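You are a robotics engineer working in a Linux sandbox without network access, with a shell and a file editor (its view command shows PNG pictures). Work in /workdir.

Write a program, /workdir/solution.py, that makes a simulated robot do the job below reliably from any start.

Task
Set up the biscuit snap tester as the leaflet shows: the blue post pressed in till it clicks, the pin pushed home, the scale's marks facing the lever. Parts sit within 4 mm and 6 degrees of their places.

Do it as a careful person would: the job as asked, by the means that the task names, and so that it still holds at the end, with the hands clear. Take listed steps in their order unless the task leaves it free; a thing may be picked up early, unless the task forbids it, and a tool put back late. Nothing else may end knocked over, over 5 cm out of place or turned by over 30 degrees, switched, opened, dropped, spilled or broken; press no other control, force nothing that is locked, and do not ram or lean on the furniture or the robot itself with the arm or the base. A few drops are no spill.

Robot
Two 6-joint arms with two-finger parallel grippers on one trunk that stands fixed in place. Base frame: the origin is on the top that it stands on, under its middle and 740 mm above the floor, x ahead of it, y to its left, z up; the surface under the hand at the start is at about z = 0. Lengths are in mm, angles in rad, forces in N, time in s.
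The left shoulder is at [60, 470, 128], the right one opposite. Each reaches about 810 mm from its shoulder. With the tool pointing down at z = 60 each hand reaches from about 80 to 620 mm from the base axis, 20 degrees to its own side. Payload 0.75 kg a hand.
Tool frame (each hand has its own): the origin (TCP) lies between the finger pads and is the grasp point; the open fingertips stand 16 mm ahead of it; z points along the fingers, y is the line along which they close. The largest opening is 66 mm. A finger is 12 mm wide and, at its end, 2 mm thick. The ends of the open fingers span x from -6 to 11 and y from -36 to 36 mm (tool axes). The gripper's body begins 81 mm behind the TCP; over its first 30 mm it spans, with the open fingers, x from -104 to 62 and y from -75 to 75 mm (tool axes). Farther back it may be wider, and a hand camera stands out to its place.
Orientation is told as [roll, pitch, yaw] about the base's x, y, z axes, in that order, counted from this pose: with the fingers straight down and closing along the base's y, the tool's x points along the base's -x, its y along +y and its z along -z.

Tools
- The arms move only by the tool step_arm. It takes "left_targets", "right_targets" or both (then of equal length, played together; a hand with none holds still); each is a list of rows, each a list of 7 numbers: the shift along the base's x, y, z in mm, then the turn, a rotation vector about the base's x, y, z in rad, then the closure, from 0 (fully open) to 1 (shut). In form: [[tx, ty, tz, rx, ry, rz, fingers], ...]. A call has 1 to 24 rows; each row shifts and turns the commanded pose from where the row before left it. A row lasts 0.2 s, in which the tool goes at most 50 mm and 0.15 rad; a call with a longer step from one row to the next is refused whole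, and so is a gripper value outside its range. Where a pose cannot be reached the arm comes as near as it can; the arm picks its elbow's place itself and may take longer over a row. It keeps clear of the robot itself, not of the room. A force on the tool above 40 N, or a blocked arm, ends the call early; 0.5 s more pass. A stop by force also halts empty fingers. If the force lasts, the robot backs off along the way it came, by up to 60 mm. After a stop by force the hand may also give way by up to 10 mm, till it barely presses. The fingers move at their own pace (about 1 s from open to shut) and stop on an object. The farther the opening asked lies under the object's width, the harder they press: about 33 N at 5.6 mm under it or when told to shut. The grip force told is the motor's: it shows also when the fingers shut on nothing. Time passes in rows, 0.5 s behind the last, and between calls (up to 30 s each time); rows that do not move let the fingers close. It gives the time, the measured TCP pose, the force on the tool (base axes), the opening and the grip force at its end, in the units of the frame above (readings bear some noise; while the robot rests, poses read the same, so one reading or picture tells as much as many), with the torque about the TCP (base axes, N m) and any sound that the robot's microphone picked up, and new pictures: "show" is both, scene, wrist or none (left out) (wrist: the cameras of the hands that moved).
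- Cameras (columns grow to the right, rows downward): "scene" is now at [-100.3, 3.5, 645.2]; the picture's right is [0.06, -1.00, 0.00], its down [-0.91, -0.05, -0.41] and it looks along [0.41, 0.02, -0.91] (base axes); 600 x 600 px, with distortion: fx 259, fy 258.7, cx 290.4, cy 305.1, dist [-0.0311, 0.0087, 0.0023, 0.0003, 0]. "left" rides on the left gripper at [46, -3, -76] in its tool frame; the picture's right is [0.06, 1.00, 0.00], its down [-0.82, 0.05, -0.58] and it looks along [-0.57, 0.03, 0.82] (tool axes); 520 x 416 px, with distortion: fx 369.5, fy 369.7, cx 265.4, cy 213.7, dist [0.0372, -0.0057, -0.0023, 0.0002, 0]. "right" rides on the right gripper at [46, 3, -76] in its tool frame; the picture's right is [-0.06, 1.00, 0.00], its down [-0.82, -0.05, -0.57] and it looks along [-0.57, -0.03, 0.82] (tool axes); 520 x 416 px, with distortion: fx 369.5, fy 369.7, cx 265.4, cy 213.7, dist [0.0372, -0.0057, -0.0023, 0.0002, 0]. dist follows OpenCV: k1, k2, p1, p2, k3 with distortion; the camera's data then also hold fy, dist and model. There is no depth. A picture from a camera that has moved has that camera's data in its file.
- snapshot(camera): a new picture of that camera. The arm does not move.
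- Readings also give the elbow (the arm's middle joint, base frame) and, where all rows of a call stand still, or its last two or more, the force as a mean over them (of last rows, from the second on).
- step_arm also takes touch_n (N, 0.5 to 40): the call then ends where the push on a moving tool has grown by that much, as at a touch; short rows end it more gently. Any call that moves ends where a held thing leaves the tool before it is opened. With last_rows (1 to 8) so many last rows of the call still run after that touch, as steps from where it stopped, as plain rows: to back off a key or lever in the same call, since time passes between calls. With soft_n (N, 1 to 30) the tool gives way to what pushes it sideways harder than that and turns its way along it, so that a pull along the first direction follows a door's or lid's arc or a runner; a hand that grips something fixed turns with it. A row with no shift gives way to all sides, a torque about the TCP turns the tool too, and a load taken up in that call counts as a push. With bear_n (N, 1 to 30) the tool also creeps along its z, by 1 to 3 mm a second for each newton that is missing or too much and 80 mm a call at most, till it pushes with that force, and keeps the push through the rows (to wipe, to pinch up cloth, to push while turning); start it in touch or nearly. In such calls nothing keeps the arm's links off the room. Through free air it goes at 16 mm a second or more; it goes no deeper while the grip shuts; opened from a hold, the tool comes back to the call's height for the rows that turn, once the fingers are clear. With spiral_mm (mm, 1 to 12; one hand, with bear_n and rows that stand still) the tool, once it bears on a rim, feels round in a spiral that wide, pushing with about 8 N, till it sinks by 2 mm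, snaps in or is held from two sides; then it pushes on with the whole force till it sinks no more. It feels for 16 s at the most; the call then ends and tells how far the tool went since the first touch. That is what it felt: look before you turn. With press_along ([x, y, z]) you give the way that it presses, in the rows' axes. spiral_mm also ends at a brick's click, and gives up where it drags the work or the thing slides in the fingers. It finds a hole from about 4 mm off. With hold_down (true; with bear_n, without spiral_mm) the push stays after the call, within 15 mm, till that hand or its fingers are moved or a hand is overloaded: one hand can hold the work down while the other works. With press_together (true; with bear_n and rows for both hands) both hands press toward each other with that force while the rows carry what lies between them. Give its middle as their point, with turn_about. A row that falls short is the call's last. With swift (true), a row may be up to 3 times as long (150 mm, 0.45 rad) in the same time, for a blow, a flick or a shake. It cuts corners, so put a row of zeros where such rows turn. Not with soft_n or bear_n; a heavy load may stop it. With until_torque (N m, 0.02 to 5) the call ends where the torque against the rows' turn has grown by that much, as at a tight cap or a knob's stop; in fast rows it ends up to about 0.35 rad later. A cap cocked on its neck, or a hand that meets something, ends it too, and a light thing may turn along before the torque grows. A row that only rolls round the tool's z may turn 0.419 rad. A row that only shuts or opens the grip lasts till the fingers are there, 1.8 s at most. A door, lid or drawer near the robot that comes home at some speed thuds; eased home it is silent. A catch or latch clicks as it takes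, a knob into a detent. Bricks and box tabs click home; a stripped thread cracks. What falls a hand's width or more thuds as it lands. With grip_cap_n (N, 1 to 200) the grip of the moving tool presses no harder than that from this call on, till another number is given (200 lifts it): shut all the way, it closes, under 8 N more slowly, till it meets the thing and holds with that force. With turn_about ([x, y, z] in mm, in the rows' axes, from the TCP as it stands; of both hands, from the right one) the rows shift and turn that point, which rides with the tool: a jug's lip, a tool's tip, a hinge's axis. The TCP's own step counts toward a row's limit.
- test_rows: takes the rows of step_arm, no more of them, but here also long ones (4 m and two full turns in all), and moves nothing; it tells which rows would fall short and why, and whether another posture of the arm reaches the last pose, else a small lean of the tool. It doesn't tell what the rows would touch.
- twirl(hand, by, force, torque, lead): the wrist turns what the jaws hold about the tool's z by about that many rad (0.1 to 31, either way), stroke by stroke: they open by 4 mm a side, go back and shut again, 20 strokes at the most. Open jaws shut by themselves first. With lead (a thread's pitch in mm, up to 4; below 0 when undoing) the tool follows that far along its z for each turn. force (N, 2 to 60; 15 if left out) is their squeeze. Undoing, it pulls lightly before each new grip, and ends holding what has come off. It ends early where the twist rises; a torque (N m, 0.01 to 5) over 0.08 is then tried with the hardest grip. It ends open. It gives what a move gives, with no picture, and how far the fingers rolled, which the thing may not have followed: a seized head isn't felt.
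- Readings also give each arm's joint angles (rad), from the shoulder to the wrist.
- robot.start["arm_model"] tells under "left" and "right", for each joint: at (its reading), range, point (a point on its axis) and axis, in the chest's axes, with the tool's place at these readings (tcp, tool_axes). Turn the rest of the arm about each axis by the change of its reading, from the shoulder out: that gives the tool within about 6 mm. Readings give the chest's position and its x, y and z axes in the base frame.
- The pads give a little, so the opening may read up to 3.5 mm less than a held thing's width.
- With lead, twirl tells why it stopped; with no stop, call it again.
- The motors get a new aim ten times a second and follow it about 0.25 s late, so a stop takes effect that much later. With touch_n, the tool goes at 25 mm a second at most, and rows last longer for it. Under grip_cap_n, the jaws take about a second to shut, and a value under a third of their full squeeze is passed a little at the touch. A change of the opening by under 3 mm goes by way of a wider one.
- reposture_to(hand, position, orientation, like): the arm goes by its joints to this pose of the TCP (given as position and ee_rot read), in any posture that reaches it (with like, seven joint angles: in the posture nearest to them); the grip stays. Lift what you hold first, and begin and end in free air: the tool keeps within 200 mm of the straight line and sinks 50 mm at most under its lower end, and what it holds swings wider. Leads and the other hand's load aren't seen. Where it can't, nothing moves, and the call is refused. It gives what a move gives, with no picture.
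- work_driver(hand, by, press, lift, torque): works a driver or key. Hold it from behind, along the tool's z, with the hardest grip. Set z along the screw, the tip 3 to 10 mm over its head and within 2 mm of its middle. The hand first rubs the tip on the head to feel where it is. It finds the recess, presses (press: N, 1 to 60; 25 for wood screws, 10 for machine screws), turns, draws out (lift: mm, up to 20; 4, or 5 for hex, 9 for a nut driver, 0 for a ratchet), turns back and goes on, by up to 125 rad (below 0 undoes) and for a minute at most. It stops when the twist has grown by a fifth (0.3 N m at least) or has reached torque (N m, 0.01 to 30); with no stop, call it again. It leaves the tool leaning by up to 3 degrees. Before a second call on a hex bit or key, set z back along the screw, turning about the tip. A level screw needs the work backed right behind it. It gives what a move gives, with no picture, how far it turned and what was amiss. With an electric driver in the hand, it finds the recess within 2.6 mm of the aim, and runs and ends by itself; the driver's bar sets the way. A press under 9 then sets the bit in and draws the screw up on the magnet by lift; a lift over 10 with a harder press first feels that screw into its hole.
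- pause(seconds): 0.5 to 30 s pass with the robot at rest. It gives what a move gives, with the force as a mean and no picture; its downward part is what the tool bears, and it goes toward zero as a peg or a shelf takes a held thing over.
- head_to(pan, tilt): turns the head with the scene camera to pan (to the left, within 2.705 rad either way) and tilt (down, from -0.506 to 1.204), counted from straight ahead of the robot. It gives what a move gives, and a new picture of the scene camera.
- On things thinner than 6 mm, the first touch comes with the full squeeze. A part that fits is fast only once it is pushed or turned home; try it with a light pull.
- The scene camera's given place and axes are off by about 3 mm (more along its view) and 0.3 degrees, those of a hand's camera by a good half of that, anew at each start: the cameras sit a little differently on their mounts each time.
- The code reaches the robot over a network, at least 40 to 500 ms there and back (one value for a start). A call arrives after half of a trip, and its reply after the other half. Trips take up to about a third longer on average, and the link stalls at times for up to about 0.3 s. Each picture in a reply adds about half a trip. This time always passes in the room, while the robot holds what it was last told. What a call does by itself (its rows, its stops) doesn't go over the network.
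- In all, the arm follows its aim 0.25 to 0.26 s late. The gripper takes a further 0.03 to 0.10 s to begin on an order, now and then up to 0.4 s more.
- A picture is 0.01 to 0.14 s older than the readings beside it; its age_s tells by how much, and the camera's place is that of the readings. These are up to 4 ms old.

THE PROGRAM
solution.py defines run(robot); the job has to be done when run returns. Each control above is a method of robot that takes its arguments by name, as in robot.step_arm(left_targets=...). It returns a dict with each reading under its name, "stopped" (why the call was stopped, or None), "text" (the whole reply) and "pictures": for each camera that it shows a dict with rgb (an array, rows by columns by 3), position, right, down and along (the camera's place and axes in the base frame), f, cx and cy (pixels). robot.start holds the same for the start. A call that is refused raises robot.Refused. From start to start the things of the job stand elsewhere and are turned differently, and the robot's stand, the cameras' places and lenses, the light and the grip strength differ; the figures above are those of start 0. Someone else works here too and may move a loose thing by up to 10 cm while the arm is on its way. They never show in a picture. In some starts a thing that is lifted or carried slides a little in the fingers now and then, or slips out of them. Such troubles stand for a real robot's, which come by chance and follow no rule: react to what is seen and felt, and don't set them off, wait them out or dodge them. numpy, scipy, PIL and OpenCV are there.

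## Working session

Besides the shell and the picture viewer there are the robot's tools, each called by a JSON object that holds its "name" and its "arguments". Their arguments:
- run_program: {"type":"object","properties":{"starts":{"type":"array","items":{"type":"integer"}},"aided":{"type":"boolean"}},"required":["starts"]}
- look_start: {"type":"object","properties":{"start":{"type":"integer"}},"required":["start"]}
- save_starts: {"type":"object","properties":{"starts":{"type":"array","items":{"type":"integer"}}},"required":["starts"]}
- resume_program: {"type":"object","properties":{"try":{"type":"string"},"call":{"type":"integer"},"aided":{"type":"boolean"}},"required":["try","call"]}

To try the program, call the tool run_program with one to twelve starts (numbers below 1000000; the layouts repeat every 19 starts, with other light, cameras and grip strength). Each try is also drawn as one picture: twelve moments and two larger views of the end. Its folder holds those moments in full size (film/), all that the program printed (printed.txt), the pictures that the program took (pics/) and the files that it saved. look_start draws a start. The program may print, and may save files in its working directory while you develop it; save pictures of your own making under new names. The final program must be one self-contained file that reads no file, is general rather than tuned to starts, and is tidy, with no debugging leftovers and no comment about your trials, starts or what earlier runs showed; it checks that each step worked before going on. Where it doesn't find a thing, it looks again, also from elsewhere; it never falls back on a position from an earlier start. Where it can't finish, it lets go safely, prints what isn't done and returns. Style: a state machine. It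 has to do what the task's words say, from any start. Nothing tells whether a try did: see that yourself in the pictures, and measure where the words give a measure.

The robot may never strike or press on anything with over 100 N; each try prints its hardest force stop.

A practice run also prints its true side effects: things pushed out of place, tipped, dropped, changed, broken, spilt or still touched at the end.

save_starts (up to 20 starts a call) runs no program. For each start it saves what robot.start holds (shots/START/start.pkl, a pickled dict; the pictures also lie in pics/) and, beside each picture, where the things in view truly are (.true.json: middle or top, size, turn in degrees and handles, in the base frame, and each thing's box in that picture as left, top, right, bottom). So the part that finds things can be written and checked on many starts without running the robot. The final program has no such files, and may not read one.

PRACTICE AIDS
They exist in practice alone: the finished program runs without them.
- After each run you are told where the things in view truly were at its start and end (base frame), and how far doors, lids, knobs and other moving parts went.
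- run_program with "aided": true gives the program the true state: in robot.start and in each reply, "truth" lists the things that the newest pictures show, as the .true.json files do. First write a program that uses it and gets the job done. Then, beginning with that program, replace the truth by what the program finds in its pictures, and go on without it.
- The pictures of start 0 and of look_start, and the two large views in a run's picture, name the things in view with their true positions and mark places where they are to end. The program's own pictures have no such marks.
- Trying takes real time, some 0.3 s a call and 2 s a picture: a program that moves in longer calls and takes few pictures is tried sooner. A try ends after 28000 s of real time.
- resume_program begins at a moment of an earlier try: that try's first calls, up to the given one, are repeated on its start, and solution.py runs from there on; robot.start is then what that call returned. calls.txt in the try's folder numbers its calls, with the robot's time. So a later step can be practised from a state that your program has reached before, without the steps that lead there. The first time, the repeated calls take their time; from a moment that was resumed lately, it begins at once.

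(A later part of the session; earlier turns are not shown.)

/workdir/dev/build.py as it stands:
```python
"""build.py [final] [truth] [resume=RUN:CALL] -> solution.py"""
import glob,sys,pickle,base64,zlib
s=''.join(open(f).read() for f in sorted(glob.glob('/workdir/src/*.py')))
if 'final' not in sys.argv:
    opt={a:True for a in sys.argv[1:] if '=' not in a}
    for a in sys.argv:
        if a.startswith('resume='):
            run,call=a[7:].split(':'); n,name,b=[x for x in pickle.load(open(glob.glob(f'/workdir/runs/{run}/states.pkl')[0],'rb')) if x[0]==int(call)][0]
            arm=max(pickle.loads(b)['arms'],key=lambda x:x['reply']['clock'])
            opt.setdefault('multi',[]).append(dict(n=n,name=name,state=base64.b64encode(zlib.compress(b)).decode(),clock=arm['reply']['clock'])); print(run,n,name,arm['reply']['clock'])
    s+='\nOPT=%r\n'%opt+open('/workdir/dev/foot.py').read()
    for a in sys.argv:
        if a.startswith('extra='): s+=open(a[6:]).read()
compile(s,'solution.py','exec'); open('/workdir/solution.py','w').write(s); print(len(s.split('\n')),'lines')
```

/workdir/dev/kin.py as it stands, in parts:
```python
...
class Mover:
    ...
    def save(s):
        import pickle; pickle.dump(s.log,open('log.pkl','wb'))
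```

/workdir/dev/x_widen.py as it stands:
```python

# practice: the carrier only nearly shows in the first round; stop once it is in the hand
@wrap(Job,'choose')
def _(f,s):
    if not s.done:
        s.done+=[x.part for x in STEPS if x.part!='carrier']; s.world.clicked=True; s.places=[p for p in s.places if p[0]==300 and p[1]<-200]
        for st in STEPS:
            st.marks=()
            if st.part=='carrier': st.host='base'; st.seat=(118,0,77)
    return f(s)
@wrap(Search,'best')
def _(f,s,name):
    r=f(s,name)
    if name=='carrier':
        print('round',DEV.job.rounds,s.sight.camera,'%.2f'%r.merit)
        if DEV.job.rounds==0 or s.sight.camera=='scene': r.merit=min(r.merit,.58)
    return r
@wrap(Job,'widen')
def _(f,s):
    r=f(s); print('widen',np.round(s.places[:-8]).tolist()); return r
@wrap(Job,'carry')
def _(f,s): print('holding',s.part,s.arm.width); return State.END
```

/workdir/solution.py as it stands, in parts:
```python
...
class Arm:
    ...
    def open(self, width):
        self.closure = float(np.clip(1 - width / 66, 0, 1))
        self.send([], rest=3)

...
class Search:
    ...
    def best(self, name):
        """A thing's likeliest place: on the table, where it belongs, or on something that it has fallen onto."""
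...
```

{"name": "run_program", "arguments": {"starts": [195,196], "aided": true}}

```text
start 195: the program ran to its end; ended at 38 s after 7 calls; force stops 0; side effects: none; picture: runs/043_start195/film.png
truly, at the start (base frame, mm): tester base middle [256.0, -76.0, 10.0], turned 86.0 degrees; guide post middle [285.0, 291.0, 43.0], turned -73.0 degrees; biscuit support middle [262.0, 146.0, 23.0], turned 31.0 degrees; biscuit support middle [560.0, 203.0, 23.0], turned 16.0 degrees; crumb cup middle [419.0, 139.0, 14.0], turned -44.0 degrees; scale plate middle [592.0, 264.0, 50.0], turned 19.0 degrees; finger biscuit middle [309.0, 390.0, 19.0], turned -93.0 degrees; lever arm middle [347.0, -451.0, 37.0], turned -94.0 degrees; pivot pin middle [286.0, -379.0, 34.0], turned -94.0 degrees; weight carrier middle [232.0, -555.0, 28.0], turned -141.0 degrees; large weight middle [375.0, -183.0, 6.0], turned -87.0 degrees; medium weight middle [194.0, -465.0, 6.0], turned 175.0 degrees; small weight middle [403.0, -13.0, 5.0], turned 118.0 degrees; pivot post middle [236.0, 209.0, 44.0], turned 12.0 degrees; leaflet middle [602.0, -68.0, 133.0], turned -90.0 degrees; lever holder middle [313.0, -446.0, 20.0], turned -94.0 degrees
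truly, at the end (base frame, mm): tester base middle [256.0, -76.0, 10.0], turned 86.0 degrees; guide post middle [285.0, 291.0, 43.0], turned -73.0 degrees; biscuit support middle [262.0, 146.0, 23.0], turned 31.0 degrees; biscuit support middle [560.0, 203.0, 23.0], turned 16.0 degrees; crumb cup middle [419.0, 139.0, 14.0], turned -44.0 degrees; scale plate middle [592.0, 264.0, 50.0], turned 19.0 degrees; finger biscuit middle [309.0, 390.0, 19.0], turned -93.0 degrees; lever arm middle [347.0, -451.0, 37.0], turned -94.0 degrees; pivot pin middle [286.0, -379.0, 34.0], turned -94.0 degrees; weight carrier middle [232.0, -555.0, 28.0], turned -141.0 degrees; large weight middle [375.0, -183.0, 6.0], turned -87.0 degrees; medium weight middle [194.0, -465.0, 6.0], turned 175.0 degrees; small weight middle [403.0, -13.0, 5.0], turned 118.0 degrees; pivot post middle [236.0, 209.0, 44.0], turned 12.0 degrees; lever holder middle [313.0, -446.0, 20.0], turned -94.0 degrees; biscuit rest middle [309.0, 390.0, 7.0], turned -93.0 degrees
round 0 scene 0.51
round 0 scene 0.51
round 0 scene 0.55
Traceback (most recent call last):
  File "solution.py", line 1975, in run
    state = getattr(self, state.name.lower())()
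  File "solution.py", line 2376, in <lambda>
    f=getattr(cls,name); setattr(cls,name,lambda s,*a,**k: g(f,s,*a,**k))
                                                           ~^^^^^^^^^^^^
  File "solution.py", line 2487, in _
    return f(s)
  File "solution.py", line 2376, in <lambda>
    f=getattr(cls,name); setattr(cls,name,lambda s,*a,**k: g(f,s,*a,**k))
                                                           ~^^^^^^^^^^^^
  File "solution.py", line 2428, in _
    if st.name in('CHOOSE','FIT','FINISH','GRASP','RECOVER','CHECK'): DEV.states.append((DEV.n,st.name,dump(s)))
                                                                                                       ~~~~^^^
  File "solution.py", line 2440, in dump
    return pickle.dumps(dict(world=w,job=d,arms=[{k:v for k,v in a.__dict__.items() if k not in('robot','world','chain')} for a in j.arms],step=STEPS.index(j.step) if j.step else None,arm=j.arms.index(j.arm) if j.arm else None,move=j.move and (j.move.hold.T,j.move.hold.width,j.move.spot)))
           ~~~~~~~~~~~~^^^^^^^^^^^^^^^^^^^^^^^^^^^^^^^^^^^^^^^^^^^^^^^^^^^^^^^^^^^^^^^^^^^^^^^^^^^^^^^^^^^^^^^^^^^^^^^^^^^^^^^^^^^^^^^^^^^^^^^^^^^^^^^^^^^^^^^^^^^^^^^^^^^^^^^^^^^^^^^^^^^^^^^^^^^^^^^^^^^^^^^^^^^^^^^^^^^^^^^^^^^^^^^^^^^^^^^^^^^^^^^^^^^^^^^^^^^^^^^^^^^^^^^^^^^^^^^^^^^^^^^^^^^
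_pickle.PicklingError: Can't pickle <class '<run_path>.Hunch'>: import of module '<run_path>' failed

During handling of the above exception, another exception occurred:

Traceback (most recent call last):
  File "solution.py", line 2473, in run
    else: j.run()
          ~~~~~^^
  File "solution.py", line 1976, in run
    except (Stopped, self.robot.Refused):
                     ^^^^^^^^^^^^^^^^^^
AttributeError: 'NoneType' object has no attribute 'Refused'
calls 7 pics 6 sim 37.4 cpu 27 real 55

start 196: the program ran to its end; ended at 48 s after 7 calls; force stops 0; side effects: none; picture: runs/043_start196/film.png
truly, at the start (base frame, mm): tester base middle [362.0, 66.0, 10.0], turned -79.0 degrees; guide post middle [275.0, 409.0, 43.0], turned -62.0 degrees; biscuit support middle [148.0, 228.0, 23.0], turned 7.0 degrees; biscuit support middle [223.0, 194.0, 23.0], turned -145.0 degrees; crumb cup middle [92.0, 298.0, 14.0], turned -139.0 degrees; scale plate middle [357.0, 334.0, 50.0], turned -14.0 degrees; finger biscuit middle [476.0, 376.0, 19.0], turned -70.0 degrees; lever arm middle [416.0, -254.0, 37.0], turned -87.0 degrees; pivot pin middle [347.0, -189.0, 34.0], turned -87.0 degrees; weight carrier middle [305.0, -332.0, 28.0], turned 141.0 degrees; large weight middle [165.0, 84.0, 6.0], turned -50.0 degrees; medium weight middle [174.0, -219.0, 6.0], turned 34.0 degrees; small weight middle [150.0, -361.0, 5.0], turned 12.0 degrees; pivot post middle [435.0, 292.0, 44.0], turned -34.0 degrees; lever holder middle [381.0, -253.0, 20.0], turned -87.0 degrees; leaflet middle [605.0, 60.0, 133.0], turned -92.0 degrees
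truly, at the end (base frame, mm): tester base middle [362.0, 66.0, 10.0], turned -79.0 degrees; guide post middle [275.0, 409.0, 43.0], turned -62.0 degrees; biscuit support middle [148.0, 228.0, 23.0], turned 7.0 degrees; biscuit support middle [223.0, 194.0, 23.0], turned -145.0 degrees; crumb cup middle [92.0, 298.0, 14.0], turned -139.0 degrees; scale plate middle [357.0, 334.0, 50.0], turned -14.0 degrees; finger biscuit middle [476.0, 376.0, 19.0], turned -70.0 degrees; lever arm middle [416.0, -254.0, 37.0], turned -87.0 degrees; pivot pin middle [347.0, -189.0, 34.0], turned -87.0 degrees; weight carrier middle [305.0, -332.0, 28.0], turned 141.0 degrees; large weight middle [165.0, 84.0, 6.0], turned -50.0 degrees; medium weight middle [174.0, -219.0, 6.0], turned 34.0 degrees; small weight middle [150.0, -361.0, 5.0], turned 12.0 degrees; pivot post middle [435.0, 292.0, 44.0], turned -34.0 degrees; biscuit rest middle [476.0, 376.0, 7.0], turned -70.0 degrees; lever holder middle [381.0, -253.0, 20.0], turned -87.0 degrees
round 0 scene 0.76
round 0 scene 0.75
round 0 scene 0.74
Traceback (most recent call last):
  File "solution.py", line 1975, in run
    state = getattr(self, state.name.lower())()
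  File "solution.py", line 2376, in <lambda>
    f=getattr(cls,name); setattr(cls,name,lambda s,*a,**k: g(f,s,*a,**k))
                                                           ~^^^^^^^^^^^^
  File "solution.py", line 2487, in _
    return f(s)
  File "solution.py", line 2376, in <lambda>
    f=getattr(cls,name); setattr(cls,name,lambda s,*a,**k: g(f,s,*a,**k))
                                                           ~^^^^^^^^^^^^
  File "solution.py", line 2428, in _
    if st.name in('CHOOSE','FIT','FINISH','GRASP','RECOVER','CHECK'): DEV.states.append((DEV.n,st.name,dump(s)))
                                                                                                       ~~~~^^^
  File "solution.py", line 2440, in dump
    return pickle.dumps(dict(world=w,job=d,arms=[{k:v for k,v in a.__dict__.items() if k not in('robot','world','chain')} for a in j.arms],step=STEPS.index(j.step) if j.step else None,arm=j.arms.index(j.arm) if j.arm else None,move=j.move and (j.move.hold.T,j.move.hold.width,j.move.spot)))
           ~~~~~~~~~~~~^^^^^^^^^^^^^^^^^^^^^^^^^^^^^^^^^^^^^^^^^^^^^^^^^^^^^^^^^^^^^^^^^^^^^^^^^^^^^^^^^^^^^^^^^^^^^^^^^^^^^^^^^^^^^^^^^^^^^^^^^^^^^^^^^^^^^^^^^^^^^^^^^^^^^^^^^^^^^^^^^^^^^^^^^^^^^^^^^^^^^^^^^^^^^^^^^^^^^^^^^^^^^^^^^^^^^^^^^^^^^^^^^^^^^^^^^^^^^^^^^^^^^^^^^^^^^^^^^^^^^^^^^^^
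_pickle.PicklingError: Can't pickle <class '<run_path>.Hunch'>: import of module '<run_path>' failed

During handling of the above exception, another exception occurred:

Traceback (most recent call last):
  File "solution.py", line 2473, in run
    else: j.run()
          ~~~~~^^
  File "solution.py", line 1976, in run
    except (Stopped, self.robot.Refused):
                     ^^^^^^^^^^^^^^^^^^
AttributeError: 'NoneType' object has no attribute 'Refused'
calls 7 pics 6 sim 47.8 cpu 44 real 76
```

```bash
cd /workdir; sed -n 94,98p dev/foot.py | cut -c1-200; echo "def dump(j): return b''" >> dev/x_widen.py; export OMP_NUM_THREADS=1 OPENBLAS_NUM_THREADS=1; python3 dev/build.py extra=dev/x_widen.py
```

```text
        return out
def dump(j):
    w=dict(j.world.__dict__); w['cov']=w['cov'].astype(np.float64)[np.triu_indices(len(w['cov']))]
    d={k:v for k,v in j.__dict__.items() if k not in('robot','world','arms','planner','step','goal','move','arm')}
    return pickle.dumps(dict(world=w,job=d,arms=[{k:v for k,v in a.__dict__.items() if k not in('robot','world','chain')} for a in j.arms],step=STEPS.index(j.step) if j.step else None,arm=j.arms.index
2501 lines
```

{"name": "run_program", "arguments": {"starts": [195,187], "aided": true}}

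```text
start 195: the program ran to its end; ended at 149 s after 36 calls; force stops 0; side effects: bt pan is still touched; picture: runs/044_start195/film.png
truly, at the start (base frame, mm): tester base middle [256.0, -76.0, 10.0], turned 86.0 degrees; guide post middle [285.0, 291.0, 43.0], turned -73.0 degrees; biscuit support middle [262.0, 146.0, 23.0], turned 31.0 degrees; biscuit support middle [560.0, 203.0, 23.0], turned 16.0 degrees; crumb cup middle [419.0, 139.0, 14.0], turned -44.0 degrees; scale plate middle [592.0, 264.0, 50.0], turned 19.0 degrees; finger biscuit middle [309.0, 390.0, 19.0], turned -93.0 degrees; lever arm middle [347.0, -451.0, 37.0], turned -94.0 degrees; pivot pin middle [286.0, -379.0, 34.0], turned -94.0 degrees; weight carrier middle [232.0, -555.0, 28.0], turned -141.0 degrees; large weight middle [375.0, -183.0, 6.0], turned -87.0 degrees; medium weight middle [194.0, -465.0, 6.0], turned 175.0 degrees; small weight middle [403.0, -13.0, 5.0], turned 118.0 degrees; pivot post middle [236.0, 209.0, 44.0], turned 12.0 degrees; leaflet middle [602.0, -68.0, 133.0], turned -90.0 degrees; lever holder middle [313.0, -446.0, 20.0], turned -94.0 degrees
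truly, at the end (base frame, mm): tester base middle [256.0, -76.0, 10.0], turned 86.0 degrees; guide post middle [285.0, 291.0, 43.0], turned -73.0 degrees; biscuit support middle [262.0, 146.0, 23.0], turned 31.0 degrees; biscuit support middle [560.0, 203.0, 23.0], turned 16.0 degrees; crumb cup middle [419.0, 139.0, 14.0], turned -44.0 degrees; scale plate middle [592.0, 264.0, 50.0], turned 19.0 degrees; finger biscuit middle [309.0, 390.0, 19.0], turned -93.0 degrees; lever arm middle [347.0, -451.0, 37.0], turned -94.0 degrees; pivot pin middle [286.0, -379.0, 34.0], turned -94.0 degrees; weight carrier middle [233.0, -556.0, 50.0], turned -141.0 degrees; large weight middle [375.0, -183.0, 6.0], turned -87.0 degrees; medium weight middle [194.0, -465.0, 6.0], turned 175.0 degrees; small weight middle [403.0, -13.0, 5.0], turned 118.0 degrees; pivot post middle [236.0, 209.0, 44.0], turned 12.0 degrees; lever holder middle [313.0, -446.0, 20.0], turned -94.0 degrees; biscuit rest middle [309.0, 390.0, 7.0], turned -93.0 degrees
round 0 scene 0.49
round 0 scene 0.53
round 0 scene 0.56
round 0 right camera 0.34
round 0 right camera 0.72
widen [[234.0, -558.0, 28.0], [401.0, 141.0, 30.0], [192.0, 563.0, 30.0]]
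round 1 scene 0.51
round 1 scene 0.55
round 1 scene 0.57
round 1 right camera 0.68
holding carrier 6.7
calls 36 pics 17 sim 148.5 cpu 78 real 187

start 187: the program ran to its end; ended at 140 s after 34 calls; force stops 0; side effects: bt pan is still touched; picture: runs/044_start187/film.png
truly, at the start (base frame, mm): tester base middle [264.0, 38.0, 10.0], turned -93.0 degrees; guide post middle [224.0, 252.0, 43.0], turned -63.0 degrees; biscuit support middle [417.0, 107.0, 23.0], turned 60.0 degrees; biscuit support middle [226.0, 355.0, 23.0], turned -150.0 degrees; crumb cup middle [42.0, 286.0, 14.0], turned 110.0 degrees; scale plate middle [362.0, 219.0, 50.0], turned 106.0 degrees; finger biscuit middle [436.0, 330.0, 19.0], turned -72.0 degrees; lever arm middle [423.0, -346.0, 37.0], turned -107.0 degrees; pivot pin middle [380.0, -261.0, 34.0], turned -107.0 degrees; weight carrier middle [326.0, -443.0, 28.0], turned 9.0 degrees; large weight middle [415.0, -95.0, 6.0], turned 171.0 degrees; medium weight middle [79.0, -202.0, 6.0], turned 4.0 degrees; small weight middle [233.0, -155.0, 5.0], turned 98.0 degrees; pivot post middle [414.0, 4.0, 44.0], turned 50.0 degrees; biscuit rest middle [436.0, 330.0, 7.0], turned -72.0 degrees; leaflet middle [596.0, 34.0, 133.0], turned -87.0 degrees
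truly, at the end (base frame, mm): tester base middle [264.0, 38.0, 10.0], turned -93.0 degrees; guide post middle [224.0, 252.0, 43.0], turned -63.0 degrees; biscuit support middle [417.0, 107.0, 23.0], turned 60.0 degrees; biscuit support middle [226.0, 355.0, 23.0], turned -150.0 degrees; crumb cup middle [42.0, 286.0, 14.0], turned 110.0 degrees; scale plate middle [362.0, 219.0, 50.0], turned 106.0 degrees; finger biscuit middle [436.0, 330.0, 19.0], turned -72.0 degrees; lever arm middle [423.0, -346.0, 37.0], turned -107.0 degrees; pivot pin middle [380.0, -261.0, 34.0], turned -107.0 degrees; weight carrier middle [325.0, -442.0, 50.0], turned 9.0 degrees; large weight middle [415.0, -95.0, 6.0], turned 171.0 degrees; medium weight middle [79.0, -202.0, 6.0], turned 4.0 degrees; small weight middle [233.0, -155.0, 5.0], turned 98.0 degrees; pivot post middle [414.0, 4.0, 44.0], turned 50.0 degrees; lever holder middle [391.0, -332.0, 20.0], turned -107.0 degrees; biscuit rest middle [436.0, 330.0, 7.0], turned -72.0 degrees
round 0 scene 0.45
round 0 scene 0.66
round 0 scene 0.47
round 0 right camera 0.38
round 0 right camera 0.65
widen [[331.0, -440.0, 27.0], [330.0, -436.0, 29.0]]
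round 1 scene 0.51
round 1 scene 0.51
round 1 scene 0.53
round 1 right camera 0.71
holding carrier 6.7
calls 34 pics 17 sim 139.8 cpu 69 real 173
```

```bash
cd /workdir; export OMP_NUM_THREADS=1 OPENBLAS_NUM_THREADS=1; sed -i "s/'step','goal','move','arm')}/'step','goal','move','arm','hunches')}/" dev/foot.py; awk 'length>120' src/*.py; python3 dev/build.py final; cp solution.py /tmp/final_045.py; rm -rf /tmp/src_045; cp -r src /tmp/src_045; diff /tmp/final_042.py solution.py
```

```text
2341 lines
1527a1528,1536
> @dataclass
> class Hunch:
>     """A place at which a thing nearly showed, and how much merit it lacked."""
> 
>     lack: float
>     name: str
>     place: np.ndarray
> 
> 
1536c1545
<         self.eye, self.masks = self.world.pose(sight.camera), {}
---
>         self.eye, self.masks, self.hunches = self.world.pose(sight.camera), {}, []
1637c1646
<         if strayed:
---
>         if strayed or name == "carrier":
1638a1648
>         if strayed:
1683c1693
<         """Whether a thing shows anywhere in the picture. If so, it is believed there."""
---
>         """Whether a thing shows anywhere in the picture. If so, it is believed there; a near miss is noted."""
1685c1695,1698
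<         if best.merit < (0.68 if name == "carrier" else 0.56):
---
>         lack = (0.56 if name != "carrier" else 0.68 if self.sight.camera == "scene" else 0.59) - best.merit
>         if 0 < lack < 0.15:
>             self.hunches.append(Hunch(lack, name, carry(self.eye @ best.match.T, SHAPES[kind_of(name)].middle)))
>         if lack > 0:
1956,1957c1969,1970
<         self.surveyed = self.scale_read = False
<         self.tries = self.misfits = self.upsets = self.presses = 0
---
>         self.hunches, self.surveyed, self.scale_read = [], False, False
>         self.tries = self.misfits = self.upsets = self.presses = self.rounds = 0
1991c2004
<         self.places = [last] + sorted(self.PLACES, key=lambda place: norm(place - last))
---
>         self.places, self.rounds = [last] + sorted(self.PLACES, key=lambda place: norm(place - last)), 0
1993a2007,2014
>     def widen(self):
>         """Starts one more search, from another angle and for any pose, first where a thing nearly showed."""
>         world, self.rounds, self.tries = self.world, self.rounds + 1, self.tries + self.MOST_TRIES // 2
>         world.strayed |= world.missing & set(SEATS)
>         hunches = sorted((hunch for hunch in self.hunches if hunch.name in world.missing), key=lambda hunch: hunch.lack)
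>         self.places, self.hunches = [hunch.place for hunch in hunches[:4]] + list(self.PLACES_BETWEEN), hunches[4:]
>         return State.SURVEY
> 
1998a2020
>         self.hunches += search.hunches
2059,2060c2081
<             self.tries, self.places = self.tries + self.MOST_TRIES // 2, list(self.PLACES_BETWEEN)
<             return State.SURVEY
---
>             return self.widen()
2094c2115
<         tool = self.view(self.places[0], 280, -15)
---
>         tool = self.view(self.places[0], 280, 10 * self.rounds - 15)
```

{"name": "run_program", "arguments": {"starts": [201,202,203,204,205,206,207,208,209,214,215,216]}}

```text
start 201: the program ran to its end; ended at 1398 s after 546 calls; force stops 0; side effects: none; picture: runs/045_start201/film.png
truly, at the start (base frame, mm): tester base middle [250.0, -30.0, 10.0], turned 180.0 degrees; guide post middle [337.0, 297.0, 43.0], turned -121.0 degrees; biscuit support middle [91.0, 97.0, 23.0], turned 3.0 degrees; biscuit support middle [525.0, 444.0, 23.0], turned 149.0 degrees; crumb cup middle [391.0, 467.0, 14.0], turned 12.0 degrees; scale plate middle [203.0, 300.0, 50.0], turned -80.0 degrees; finger biscuit middle [248.0, 424.0, 19.0], turned -91.0 degrees; lever arm middle [456.0, -324.0, 37.0], turned -92.0 degrees; pivot pin middle [393.0, -253.0, 34.0], turned -92.0 degrees; weight carrier middle [227.0, -228.0, 30.0], turned -8.0 degrees; large weight middle [51.0, -148.0, 6.0], turned 110.0 degrees; medium weight middle [325.0, -175.0, 6.0], turned 150.0 degrees; small weight middle [247.0, 116.0, 5.0], turned -126.0 degrees; pivot post middle [328.0, 196.0, 44.0], turned 11.0 degrees; lever holder middle [421.0, -319.0, 20.0], turned -92.0 degrees; biscuit rest middle [248.0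, 424.0, 7.0], turned -91.0 degrees
truly, at the end (base frame, mm): tester base middle [250.0, -30.0, 10.0], turned 180.0 degrees; guide post middle [182.0, -30.0, 51.0], turned 0.0 degrees; biscuit support middle [250.0, 1.0, 31.0], turned 0.0 degrees; biscuit support middle [250.0, -61.0, 31.0], turned 180.0 degrees; crumb cup middle [250.0, -30.0, 22.0], turned 0.0 degrees; scale plate middle [132.0, -74.0, 58.0], turned 180.0 degrees; finger biscuit middle [249.0, -30.0, 53.0], turned 0.0 degrees; lever arm middle [262.0, -30.0, 74.0], turned 180.0 degrees; pivot pin middle [365.0, -25.0, 81.0], turned 180.0 degrees; weight carrier middle [133.0, -29.0, 105.0], turned 175.0 degrees; large weight middle [133.0, -29.0, 97.0], turned 140.0 degrees; medium weight middle [133.0, -29.0, 109.0], turned 79.0 degrees; small weight middle [133.0, -29.0, 120.0], turned -17.0 degrees; pivot post middle [365.0, -31.0, 52.0], turned 180.0 degrees; biscuit rest middle [248.0, 424.0, 7.0], turned -91.0 degrees; lever holder middle [421.0, -319.0, 20.0], turned -92.0 degrees
The blue post has clicked in.
The blue post has come loose.
The blue post has clicked in.
Lost from the fingers: large. Looking for it.
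The tester is set up.

start 202: the program ran to its end; ended at 1486 s after 526 calls; force stops 0; side effects: none; picture: runs/045_start202/film.png
truly, at the start (base frame, mm): tester base middle [178.0, -11.0, 10.0], turned 93.0 degrees; guide post middle [375.0, 320.0, 43.0], turned -112.0 degrees; biscuit support middle [348.0, 261.0, 23.0], turned 119.0 degrees; biscuit support middle [206.0, 249.0, 23.0], turned -8.0 degrees; crumb cup middle [99.0, 304.0, 14.0], turned -173.0 degrees; scale plate middle [400.0, 500.0, 50.0], turned 123.0 degrees; finger biscuit middle [351.0, 386.0, 19.0], turned -89.0 degrees; lever arm middle [306.0, -353.0, 37.0], turned -80.0 degrees; pivot pin middle [230.0, -296.0, 34.0], turned -80.0 degrees; weight carrier middle [196.0, -385.0, 28.0], turned 51.0 degrees; large weight middle [319.0, 2.0, 6.0], turned 145.0 degrees; medium weight middle [292.0, -127.0, 6.0], turned -101.0 degrees; small weight middle [353.0, -121.0, 5.0], turned -136.0 degrees; pivot post middle [215.0, 331.0, 44.0], turned 45.0 degrees; leaflet middle [570.0, -42.0, 133.0], turned -87.0 degrees; biscuit rest middle [351.0, 386.0, 7.0], turned -89.0 degrees
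truly, at the end (base frame, mm): tester base middle [178.0, -11.0, 10.0], turned 93.0 degrees; guide post middle [175.0, 57.0, 51.0], turned 93.0 degrees; biscuit support middle [147.0, -13.0, 31.0], turned 93.0 degrees; biscuit support middle [209.0, -10.0, 31.0], turned 92.0 degrees; crumb cup middle [178.0, -11.0, 22.0], turned -87.0 degrees; scale plate middle [129.0, 105.0, 58.0], turned 92.0 degrees; finger biscuit middle [178.0, -12.0, 53.0], turned -87.0 degrees; lever arm middle [178.0, -23.0, 74.0], turned 93.0 degrees; pivot pin middle [188.0, -126.0, 81.0], turned 93.0 degrees; weight carrier middle [172.0, 106.0, 105.0], turned 15.0 degrees; large weight middle [172.0, 106.0, 97.0], turned -4.0 degrees; medium weight middle [172.0, 106.0, 109.0], turned 172.0 degrees; small weight middle [172.0, 106.0, 120.0], turned 5.0 degrees; pivot post middle [183.0, -126.0, 52.0], turned 92.0 degrees; lever holder middle [271.0, -356.0, 20.0], turned -80.0 degrees; biscuit rest middle [351.0, 386.0, 7.0], turned -89.0 degrees
The blue post has clicked in.
The tester is set up.

start 203: the program ran to its end; ended at 1211 s after 491 calls; force stops 0; side effects: none; picture: runs/045_start203/film.png
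truly, at the start (base frame, mm): tester base middle [314.0, -30.0, 10.0], turned -88.0 degrees; guide post middle [290.0, 183.0, 43.0], turned -67.0 degrees; biscuit support middle [439.0, 248.0, 23.0], turned -13.0 degrees; biscuit support middle [383.0, 228.0, 23.0], turned -55.0 degrees; crumb cup middle [21.0, 293.0, 14.0], turned 6.0 degrees; scale plate middle [439.0, -16.0, 50.0], turned -156.0 degrees; finger biscuit middle [395.0, 347.0, 19.0], turned -96.0 degrees; lever arm middle [288.0, -358.0, 37.0], turned -73.0 degrees; pivot pin middle [206.0, -311.0, 34.0], turned -73.0 degrees; weight carrier middle [199.0, -460.0, 28.0], turned 113.0 degrees; large weight middle [152.0, -89.0, 6.0], turned -47.0 degrees; medium weight middle [547.0, -224.0, 6.0], turned 125.0 degrees; small weight middle [167.0, -162.0, 5.0], turned 92.0 degrees; pivot post middle [220.0, 246.0, 44.0], turned 111.0 degrees; leaflet middle [605.0, 76.0, 133.0], turned -93.0 degrees; lever holder middle [254.0, -365.0, 20.0], turned -73.0 degrees
truly, at the end (base frame, mm): tester base middle [314.0, -30.0, 10.0], turned -88.0 degrees; guide post middle [317.0, -98.0, 51.0], turned -88.0 degrees; biscuit support middle [283.0, -31.0, 31.0], turned 92.0 degrees; biscuit support middle [345.0, -29.0, 31.0], turned -87.0 degrees; crumb cup middle [314.0, -30.0, 22.0], turned -88.0 degrees; scale plate middle [363.0, -147.0, 58.0], turned -88.0 degrees; finger biscuit middle [315.0, -30.0, 53.0], turned -87.0 degrees; lever arm middle [313.0, -18.0, 74.0], turned -88.0 degrees; pivot pin middle [304.0, 85.0, 81.0], turned -88.0 degrees; weight carrier middle [318.0, -148.0, 105.0], turned -21.0 degrees; large weight middle [317.0, -148.0, 97.0], turned 147.0 degrees; medium weight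 middle [317.0, -148.0, 109.0], turned 135.0 degrees; small weight middle [317.0, -148.0, 120.0], turned 155.0 degrees; pivot post middle [310.0, 85.0, 52.0], turned 92.0 degrees; lever holder middle [254.0, -365.0, 20.0], turned -73.0 degrees; biscuit rest middle [395.0, 347.0, 7.0], turned -96.0 degrees
The blue post has clicked in.
The tester is set up.

start 204: the program ran to its end; ended at 1412 s after 530 calls; force stops 0; side effects: none; picture: runs/045_start204/film.png
truly, at the start (base frame, mm): tester base middle [363.0, 45.0, 10.0], turned 110.0 degrees; guide post middle [203.0, 175.0, 43.0], turned -71.0 degrees; biscuit support middle [287.0, 298.0, 23.0], turned 132.0 degrees; biscuit support middle [385.0, 253.0, 23.0], turned -65.0 degrees; crumb cup middle [220.0, 369.0, 14.0], turned -83.0 degrees; scale plate middle [74.0, 307.0, 50.0], turned -169.0 degrees; finger biscuit middle [448.0, 384.0, 19.0], turned -96.0 degrees; lever arm middle [382.0, -339.0, 37.0], turned -88.0 degrees; pivot pin middle [314.0, -272.0, 34.0], turned -88.0 degrees; weight carrier middle [230.0, -249.0, 30.0], turned -22.0 degrees; large weight middle [194.0, -21.0, 6.0], turned -53.0 degrees; medium weight middle [467.0, -290.0, 6.0], turned 68.0 degrees; small weight middle [106.0, 41.0, 5.0], turned 146.0 degrees; pivot post middle [457.0, 250.0, 44.0], turned 28.0 degrees; biscuit rest middle [448.0, 384.0, 7.0], turned -96.0 degrees; leaflet middle [594.0, 23.0, 133.0], turned -88.0 degrees
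truly, at the end (base frame, mm): tester base middle [363.0, 45.0, 10.0], turned 110.0 degrees; guide post middle [340.0, 109.0, 51.0], turned -70.0 degrees; biscuit support middle [334.0, 33.0, 31.0], turned -70.0 degrees; crumb cup middle [363.0, 44.0, 22.0], turned 110.0 degrees; scale plate middle [281.0, 140.0, 58.0], turned 110.0 degrees; finger biscuit middle [363.0, 45.0, 53.0], turned -70.0 degrees; lever arm middle [368.0, 34.0, 74.0], turned 110.0 degrees; pivot pin middle [408.0, -61.0, 81.0], turned 110.0 degrees; weight carrier middle [323.0, 156.0, 105.0], turned 149.0 degrees; large weight middle [323.0, 156.0, 97.0], turned -129.0 degrees; medium weight middle [324.0, 156.0, 109.0], turned 101.0 degrees; small weight middle [323.0, 157.0, 120.0], turned 82.0 degrees; pivot post middle [403.0, -63.0, 52.0], turned -70.0 degrees; lever holder middle [347.0, -336.0, 20.0], turned -88.0 degrees; biscuit rest middle [448.0, 383.0, 7.0], turned -96.0 degrees
The blue post has clicked in.
The tester is set up.

start 205: the program ran to its end; ended at 1214 s after 481 calls; force stops 0; side effects: none; picture: runs/045_start205/film.png
truly, at the start (base frame, mm): tester base middle [285.0, -48.0, 10.0], turned -91.0 degrees; guide post middle [323.0, 221.0, 43.0], turned -125.0 degrees; biscuit support middle [224.0, 172.0, 23.0], turned -124.0 degrees; biscuit support middle [208.0, 388.0, 23.0], turned 76.0 degrees; crumb cup middle [431.0, 212.0, 14.0], turned 58.0 degrees; scale plate middle [485.0, 363.0, 50.0], turned -148.0 degrees; finger biscuit middle [307.0, 357.0, 19.0], turned -100.0 degrees; lever arm middle [446.0, -383.0, 37.0], turned -99.0 degrees; pivot pin middle [392.0, -304.0, 34.0], turned -99.0 degrees; weight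 carrier middle [200.0, -466.0, 30.0], turned -44.0 degrees; large weight middle [129.0, -91.0, 6.0], turned 82.0 degrees; medium weight middle [404.0, -24.0, 6.0], turned -86.0 degrees; small weight middle [169.0, -194.0, 5.0], turned -143.0 degrees; pivot post middle [199.0, 453.0, 44.0], turned 9.0 degrees; lever holder middle [412.0, -374.0, 20.0], turned -99.0 degrees; leaflet middle [597.0, -15.0, 133.0], turned -91.0 degrees
truly, at the end (base frame, mm): tester base middle [285.0, -48.0, 10.0], turned -91.0 degrees; guide post middle [284.0, -116.0, 51.0], turned 89.0 degrees; biscuit support middle [254.0, -47.0, 31.0], turned -91.0 degrees; biscuit support middle [316.0, -48.0, 31.0], turned -91.0 degrees; crumb cup middle [285.0, -47.0, 22.0], turned 89.0 degrees; scale plate middle [327.0, -167.0, 58.0], turned -91.0 degrees; finger biscuit middle [285.0, -48.0, 53.0], turned -91.0 degrees; lever arm middle [285.0, -36.0, 74.0], turned -91.0 degrees; pivot pin middle [282.0, 67.0, 81.0], turned -91.0 degrees; weight carrier middle [282.0, -167.0, 105.0], turned -142.0 degrees; large weight middle [282.0, -167.0, 97.0], turned 48.0 degrees; medium weight middle [282.0, -167.0, 109.0], turned -62.0 degrees; small weight middle [282.0, -168.0, 120.0], turned 151.0 degrees; pivot post middle [288.0, 67.0, 52.0], turned -91.0 degrees; biscuit rest middle [307.0, 357.0, 7.0], turned -100.0 degrees; lever holder middle [412.0, -374.0, 20.0], turned -99.0 degrees
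The blue post has clicked in.
The tester is set up.

start 206: the program ran to its end; ended at 1241 s after 488 calls; force stops 0; side effects: none; picture: runs/045_start206/film.png
truly, at the start (base frame, mm): tester base middle [264.0, 38.0, 10.0], turned -93.0 degrees; guide post middle [224.0, 252.0, 43.0], turned -63.0 degrees; biscuit support middle [417.0, 107.0, 23.0], turned 60.0 degrees; biscuit support middle [226.0, 355.0, 23.0], turned -150.0 degrees; crumb cup middle [42.0, 286.0, 14.0], turned 110.0 degrees; scale plate middle [362.0, 219.0, 50.0], turned 106.0 degrees; finger biscuit middle [436.0, 330.0, 19.0], turned -72.0 degrees; lever arm middle [423.0, -346.0, 37.0], turned -107.0 degrees; pivot pin middle [380.0, -261.0, 34.0], turned -107.0 degrees; weight carrier middle [326.0, -443.0, 28.0], turned 9.0 degrees; large weight middle [415.0, -95.0, 6.0], turned 171.0 degrees; medium weight middle [79.0, -202.0, 6.0], turned 4.0 degrees; small weight middle [233.0, -155.0, 5.0], turned 98.0 degrees; pivot post middle [414.0, 4.0, 44.0], turned 50.0 degrees; biscuit rest middle [436.0, 330.0, 7.0], turned -72.0 degrees; leaflet middle [596.0, 34.0, 133.0], turned -87.0 degrees
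truly, at the end (base frame, mm): tester base middle [264.0, 38.0, 10.0], turned -93.0 degrees; guide post middle [261.0, -30.0, 51.0], turned -93.0 degrees; biscuit support middle [296.0, 37.0, 31.0], turned -93.0 degrees; biscuit support middle [233.0, 40.0, 30.0], turned -93.0 degrees; crumb cup middle [264.0, 38.0, 22.0], turned -93.0 degrees; scale plate middle [303.0, -82.0, 58.0], turned -93.0 degrees; finger biscuit middle [266.0, 38.0, 53.0], turned -93.0 degrees; lever arm middle [264.0, 50.0, 74.0], turned -93.0 degrees; pivot pin middle [265.0, 154.0, 81.0], turned -92.0 degrees; weight carrier middle [258.0, -79.0, 105.0], turned -73.0 degrees; large weight middle [258.0, -79.0, 97.0], turned -11.0 degrees; medium weight middle [258.0, -80.0, 109.0], turned -107.0 degrees; small weight middle [258.0, -79.0, 120.0], turned -6.0 degrees; pivot post middle [270.0, 153.0, 52.0], turned -92.0 degrees; lever holder middle [391.0, -332.0, 20.0], turned -107.0 degrees; biscuit rest middle [436.0, 330.0, 7.0], turned -72.0 degrees
The blue post has clicked in.
The tester is set up.

start 207: the program ran to its end; ended at 1308 s after 509 calls; force stops 0; side effects: none; picture: runs/045_start207/film.png
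truly, at the start (base frame, mm): tester base middle [220.0, 136.0, 10.0], turned -98.0 degrees; guide post middle [373.0, 383.0, 43.0], turned -61.0 degrees; biscuit support middle [206.0, 485.0, 23.0], turned 146.0 degrees; biscuit support middle [374.0, 160.0, 23.0], turned -141.0 degrees; crumb cup middle [577.0, 453.0, 14.0], turned 63.0 degrees; scale plate middle [41.0, 318.0, 50.0], turned -62.0 degrees; finger biscuit middle [404.0, 462.0, 19.0], turned -65.0 degrees; lever arm middle [356.0, -179.0, 37.0], turned -89.0 degrees; pivot pin middle [288.0, -112.0, 34.0], turned -89.0 degrees; weight carrier middle [203.0, -389.0, 30.0], turned 28.0 degrees; large weight middle [398.0, 20.0, 6.0], turned -70.0 degrees; medium weight middle [163.0, -303.0, 6.0], turned -5.0 degrees; small weight middle [204.0, -127.0, 5.0], turned -48.0 degrees; pivot post middle [251.0, 385.0, 44.0], turned 167.0 degrees; lever holder middle [320.0, -176.0, 20.0], turned -89.0 degrees; leaflet middle [592.0, 158.0, 133.0], turned -89.0 degrees
truly, at the end (base frame, mm): tester base middle [220.0, 136.0, 10.0], turned -98.0 degrees; guide post middle [211.0, 68.0, 51.0], turned 82.0 degrees; biscuit support middle [251.0, 132.0, 30.0], turned -98.0 degrees; biscuit support middle [189.0, 140.0, 31.0], turned -98.0 degrees; crumb cup middle [220.0, 136.0, 22.0], turned 82.0 degrees; scale plate middle [248.0, 13.0, 58.0], turned -98.0 degrees; finger biscuit middle [221.0, 137.0, 53.0], turned -97.0 degrees; lever arm middle [222.0, 147.0, 74.0], turned -98.0 degrees; pivot pin middle [230.0, 250.0, 81.0], turned -98.0 degrees; weight carrier middle [205.0, 18.0, 105.0], turned -89.0 degrees; large weight middle [205.0, 17.0, 97.0], turned 16.0 degrees; medium weight middle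 [205.0, 17.0, 109.0], turned 173.0 degrees; small weight middle [205.0, 17.0, 120.0], turned -50.0 degrees; pivot post middle [236.0, 250.0, 52.0], turned 82.0 degrees; biscuit rest middle [405.0, 462.0, 7.0], turned -65.0 degrees; lever holder middle [320.0, -175.0, 20.0], turned -89.0 degrees
The blue post has clicked in.
Lost from the fingers: lever. Looking for it.
The tester is set up.

start 208: the program ran to its end; ended at 1003 s after 447 calls; force stops 0; side effects: none; picture: runs/045_start208/film.png
truly, at the start (base frame, mm): tester base middle [277.0, 16.0, 10.0], turned -85.0 degrees; guide post middle [389.0, 331.0, 43.0], turned -114.0 degrees; biscuit support middle [482.0, 272.0, 23.0], turned 43.0 degrees; biscuit support middle [120.0, 71.0, 23.0], turned -74.0 degrees; crumb cup middle [161.0, 235.0, 14.0], turned 124.0 degrees; scale plate middle [434.0, 59.0, 50.0], turned -73.0 degrees; finger biscuit middle [365.0, 405.0, 19.0], turned -92.0 degrees; lever arm middle [418.0, -357.0, 37.0], turned -87.0 degrees; pivot pin middle [348.0, -293.0, 34.0], turned -87.0 degrees; weight carrier middle [308.0, -204.0, 30.0], turned 106.0 degrees; large weight middle [405.0, -124.0, 6.0], turned 61.0 degrees; medium weight middle [213.0, -232.0, 6.0], turned -70.0 degrees; small weight middle [423.0, -5.0, 5.0], turned -12.0 degrees; pivot post middle [480.0, 370.0, 44.0], turned -161.0 degrees; biscuit rest middle [365.0, 405.0, 7.0], turned -92.0 degrees; leaflet middle [589.0, -91.0, 133.0], turned -96.0 degrees
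truly, at the end (base frame, mm): tester base middle [277.0, 17.0, 10.0], turned -86.0 degrees; guide post middle [282.0, -51.0, 51.0], turned -86.0 degrees; biscuit support middle [246.0, 14.0, 31.0], turned 95.0 degrees; crumb cup middle [277.0, 16.0, 22.0], turned 94.0 degrees; scale plate middle [330.0, -98.0, 58.0], turned -86.0 degrees; finger biscuit middle [278.0, 17.0, 53.0], turned -85.0 degrees; lever arm middle [276.0, 28.0, 74.0], turned -85.0 degrees; pivot pin middle [263.0, 131.0, 81.0], turned -85.0 degrees; weight carrier middle [287.0, -102.0, 105.0], turned 168.0 degrees; large weight middle [287.0, -102.0, 97.0], turned 135.0 degrees; medium weight middle [287.0, -102.0, 109.0], turned 34.0 degrees; small weight middle [287.0, -103.0, 120.0], turned 9.0 degrees; pivot post middle [268.0, 131.0, 52.0], turned 95.0 degrees; biscuit rest middle [365.0, 405.0, 7.0], turned -92.0 degrees; lever holder middle [383.0, -356.0, 20.0], turned -87.0 degrees
The blue post has clicked in.
The blue post has come loose.
The blue post has clicked in.
The tester is set up.

start 209: the program ran to its end; ended at 1222 s after 458 calls; force stops 0; side effects: none; picture: runs/045_start209/film.png
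truly, at the start (base frame, mm): tester base middle [142.0, 114.0, 10.0], turned -90.0 degrees; guide post middle [254.0, 361.0, 43.0], turned -101.0 degrees; biscuit support middle [394.0, 80.0, 23.0], turned 74.0 degrees; biscuit support middle [20.0, 326.0, 23.0], turned -27.0 degrees; crumb cup middle [319.0, 475.0, 14.0], turned -33.0 degrees; scale plate middle [357.0, 176.0, 50.0], turned -26.0 degrees; finger biscuit middle [448.0, 392.0, 19.0], turned -118.0 degrees; lever arm middle [362.0, -353.0, 37.0], turned -91.0 degrees; pivot pin middle [297.0, -284.0, 34.0], turned -91.0 degrees; weight carrier middle [585.0, -231.0, 30.0], turned -54.0 degrees; large weight middle [294.0, 31.0, 6.0], turned 49.0 degrees; medium weight middle [250.0, -148.0, 6.0], turned 94.0 degrees; small weight middle [314.0, -88.0, 5.0], turned 36.0 degrees; pivot post middle [409.0, 307.0, 44.0], turned -92.0 degrees; leaflet middle [603.0, 78.0, 133.0], turned -93.0 degrees; lever holder middle [327.0, -349.0, 20.0], turned -91.0 degrees
truly, at the end (base frame, mm): tester base middle [142.0, 114.0, 10.0], turned -90.0 degrees; guide post middle [141.0, 47.0, 51.0], turned 90.0 degrees; biscuit support middle [172.0, 114.0, 31.0], turned 90.0 degrees; biscuit support middle [110.0, 115.0, 31.0], turned 90.0 degrees; crumb cup middle [142.0, 115.0, 22.0], turned 89.0 degrees; scale plate middle [185.0, -4.0, 58.0], turned -91.0 degrees; finger biscuit middle [142.0, 115.0, 53.0], turned 90.0 degrees; lever arm middle [142.0, 126.0, 74.0], turned -90.0 degrees; pivot pin middle [137.0, 229.0, 81.0], turned -90.0 degrees; weight carrier middle [142.0, -4.0, 105.0], turned -20.0 degrees; large weight middle [142.0, -3.0, 97.0], turned 36.0 degrees; medium weight middle [142.0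, -5.0, 109.0], turned 159.0 degrees; small weight middle [141.0, -4.0, 120.0], turned -99.0 degrees; pivot post middle [143.0, 229.0, 52.0], turned 90.0 degrees; lever holder middle [327.0, -349.0, 20.0], turned -91.0 degrees; biscuit rest middle [448.0, 392.0, 7.0], turned -118.0 degrees
The blue post has clicked in.
The tester is set up.

start 214: the program ran to its end; ended at 1287 s after 513 calls; force stops 0; side effects: none; picture: runs/045_start214/film.png
truly, at the start (base frame, mm): tester base middle [256.0, -76.0, 10.0], turned 86.0 degrees; guide post middle [285.0, 291.0, 43.0], turned -73.0 degrees; biscuit support middle [262.0, 146.0, 23.0], turned 31.0 degrees; biscuit support middle [560.0, 203.0, 23.0], turned 16.0 degrees; crumb cup middle [419.0, 139.0, 14.0], turned -44.0 degrees; scale plate middle [592.0, 264.0, 50.0], turned 19.0 degrees; finger biscuit middle [309.0, 390.0, 19.0], turned -93.0 degrees; lever arm middle [347.0, -451.0, 37.0], turned -94.0 degrees; pivot pin middle [286.0, -379.0, 34.0], turned -94.0 degrees; weight carrier middle [232.0, -555.0, 28.0], turned -141.0 degrees; large weight middle [375.0, -183.0, 6.0], turned -87.0 degrees; medium weight middle [194.0, -465.0, 6.0], turned 175.0 degrees; small weight middle [403.0, -13.0, 5.0], turned 118.0 degrees; pivot post middle [236.0, 209.0, 44.0], turned 12.0 degrees; leaflet middle [602.0, -68.0, 133.0], turned -90.0 degrees; lever holder middle [313.0, -446.0, 20.0], turned -94.0 degrees
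truly, at the end (base frame, mm): tester base middle [256.0, -76.0, 10.0], turned 86.0 degrees; guide post middle [260.0, -8.0, 51.0], turned -94.0 degrees; biscuit support middle [287.0, -78.0, 31.0], turned 86.0 degrees; biscuit support middle [225.0, -74.0, 31.0], turned -94.0 degrees; crumb cup middle [256.0, -76.0, 22.0], turned -93.0 degrees; scale plate middle [220.0, 44.0, 58.0], turned 86.0 degrees; finger biscuit middle [255.0, -75.0, 53.0], turned -94.0 degrees; lever arm middle [255.0, -87.0, 74.0], turned 86.0 degrees; pivot pin middle [254.0, -191.0, 81.0], turned 86.0 degrees; weight carrier middle [264.0, 42.0, 105.0], turned 92.0 degrees; large weight middle [264.0, 42.0, 97.0], turned -167.0 degrees; medium weight middle [264.0, 43.0, 109.0], turned 36.0 degrees; small weight middle [264.0, 43.0, 120.0], turned -160.0 degrees; pivot post middle [249.0, -191.0, 52.0], turned 87.0 degrees; lever holder middle [313.0, -446.0, 20.0], turned -94.0 degrees; biscuit rest middle [309.0, 390.0, 7.0], turned -93.0 degrees
The blue post has clicked in.
The tester is set up.

start 215: the program ran to its end; ended at 1118 s after 453 calls; force stops 0; side effects: none; picture: runs/045_start215/film.png
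truly, at the start (base frame, mm): tester base middle [362.0, 66.0, 10.0], turned -79.0 degrees; guide post middle [275.0, 409.0, 43.0], turned -62.0 degrees; biscuit support middle [148.0, 228.0, 23.0], turned 7.0 degrees; biscuit support middle [223.0, 194.0, 23.0], turned -145.0 degrees; crumb cup middle [92.0, 298.0, 14.0], turned -139.0 degrees; scale plate middle [357.0, 334.0, 50.0], turned -14.0 degrees; finger biscuit middle [476.0, 376.0, 19.0], turned -70.0 degrees; lever arm middle [416.0, -254.0, 37.0], turned -87.0 degrees; pivot pin middle [347.0, -189.0, 34.0], turned -87.0 degrees; weight carrier middle [305.0, -332.0, 28.0], turned 141.0 degrees; large weight middle [165.0, 84.0, 6.0], turned -50.0 degrees; medium weight middle [174.0, -219.0, 6.0], turned 34.0 degrees; small weight middle [150.0, -361.0, 5.0], turned 12.0 degrees; pivot post middle [435.0, 292.0, 44.0], turned -34.0 degrees; lever holder middle [381.0, -253.0, 20.0], turned -87.0 degrees; leaflet middle [605.0, 60.0, 133.0], turned -92.0 degrees
truly, at the end (base frame, mm): tester base middle [362.0, 66.0, 10.0], turned -79.0 degrees; guide post middle [374.0, -1.0, 51.0], turned 101.0 degrees; biscuit support middle [331.0, 60.0, 31.0], turned -79.0 degrees; crumb cup middle [362.0, 66.0, 22.0], turned 101.0 degrees; scale plate middle [428.0, -41.0, 58.0], turned -79.0 degrees; finger biscuit middle [361.0, 66.0, 53.0], turned 102.0 degrees; lever arm middle [358.0, 77.0, 74.0], turned -79.0 degrees; pivot pin middle [334.0, 178.0, 81.0], turned -79.0 degrees; weight carrier middle [383.0, -51.0, 105.0], turned 33.0 degrees; large weight middle [382.0, -51.0, 97.0], turned -67.0 degrees; medium weight middle [382.0, -51.0, 109.0], turned 90.0 degrees; small weight middle [383.0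, -52.0, 120.0], turned 160.0 degrees; pivot post middle [339.0, 179.0, 52.0], turned -79.0 degrees; biscuit rest middle [476.0, 376.0, 7.0], turned -70.0 degrees; lever holder middle [381.0, -253.0, 20.0], turned -87.0 degrees
The blue post has clicked in.
The tester is set up.

start 216: the program ran to its end; ended at 1348 s after 565 calls; force stops 0; side effects: none; picture: runs/045_start216/film.png
truly, at the start (base frame, mm): tester base middle [287.0, 62.0, 10.0], turned 87.0 degrees; guide post middle [139.0, 182.0, 8.0], turned -124.0 degrees; biscuit support middle [392.0, 282.0, 23.0], turned -85.0 degrees; biscuit support middle [82.0, 247.0, 23.0], turned 161.0 degrees; crumb cup middle [331.0, 421.0, 14.0], turned -15.0 degrees; scale plate middle [429.0, 350.0, 50.0], turned -130.0 degrees; finger biscuit middle [266.0, 339.0, 19.0], turned -91.0 degrees; lever arm middle [309.0, -415.0, 37.0], turned -96.0 degrees; pivot pin middle [252.0, -340.0, 34.0], turned -96.0 degrees; weight carrier middle [76.0, -177.0, 30.0], turned -19.0 degrees; large weight middle [106.0, -329.0, 6.0], turned -160.0 degrees; medium weight middle [332.0, -207.0, 6.0], turned 144.0 degrees; small weight middle [403.0, -144.0, 5.0], turned 35.0 degrees; pivot post middle [210.0, 213.0, 13.0], turned 51.0 degrees; leaflet middle [552.0, -83.0, 133.0], turned -86.0 degrees; biscuit rest middle [266.0, 339.0, 7.0], turned -91.0 degrees
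truly, at the end (base frame, mm): tester base middle [287.0, 62.0, 10.0], turned 87.0 degrees; guide post middle [290.0, 130.0, 51.0], turned 87.0 degrees; biscuit support middle [255.0, 64.0, 30.0], turned 87.0 degrees; crumb cup middle [286.0, 62.0, 22.0], turned -93.0 degrees; scale plate middle [249.0, 182.0, 58.0], turned 87.0 degrees; finger biscuit middle [287.0, 62.0, 53.0], turned 87.0 degrees; lever arm middle [286.0, 50.0, 74.0], turned 87.0 degrees; pivot pin middle [285.0, -54.0, 81.0], turned 87.0 degrees; weight carrier middle [293.0, 179.0, 105.0], turned -100.0 degrees; large weight middle [293.0, 179.0, 97.0], turned -23.0 degrees; medium weight middle [294.0, 179.0, 109.0], turned 38.0 degrees; small weight middle [293.0, 179.0, 120.0], turned 110.0 degrees; pivot post middle [280.0, -53.0, 52.0], turned 87.0 degrees; lever holder middle [275.0, -408.0, 20.0], turned -96.0 degrees; biscuit rest middle [266.0, 339.0, 7.0], turned -91.0 degrees
The blue post has clicked in.
The tester is set up.
```

```bash
cd /workdir; cmp solution.py /tmp/final_045.py && echo "solution.py is the file that was run"; python3 - <<'E'
from PIL import Image, ImageDraw
import glob, json, numpy as np
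B={201:(250,-30),204:(363,45),207:(220,136),208:(277,16),215:(362,66),216:(287,62)}
S=Image.new('RGB',(3*520,2*416))
import cv2
for k,(s,b) in enumerate(B.items()):
    fs=[f for f in sorted(glob.glob(f'runs/045_start{s}/pics/*.png')) if 'scene' not in f][-32:]; best=None
    for f in fs:
        a=np.array(Image.open(f).convert('RGB')).astype(int); m=((a[...,0]>1.9*a[...,1])&(a[...,0]>1.7*a[...,2])&(a[...,0]>50)).astype(np.uint8)
        n,_,st,_=cv2.connectedComponentsWithStats(cv2.dilate(m,np.ones((7,7)))); ar=sorted(st[1:,4])[::-1]+[0,0]
        if best is None or ar[1]>best[0]: best=(ar[1],f)
    i=Image.open(best[1]).convert('RGB').rotate(180); ImageDraw.Draw(i).text((3,3),best[1][9:],fill='yellow'); S.paste(i,(k%3*520,k//3*416))
S.save('pics/m.png')
E
```

```text
solution.py is the file that was run
```

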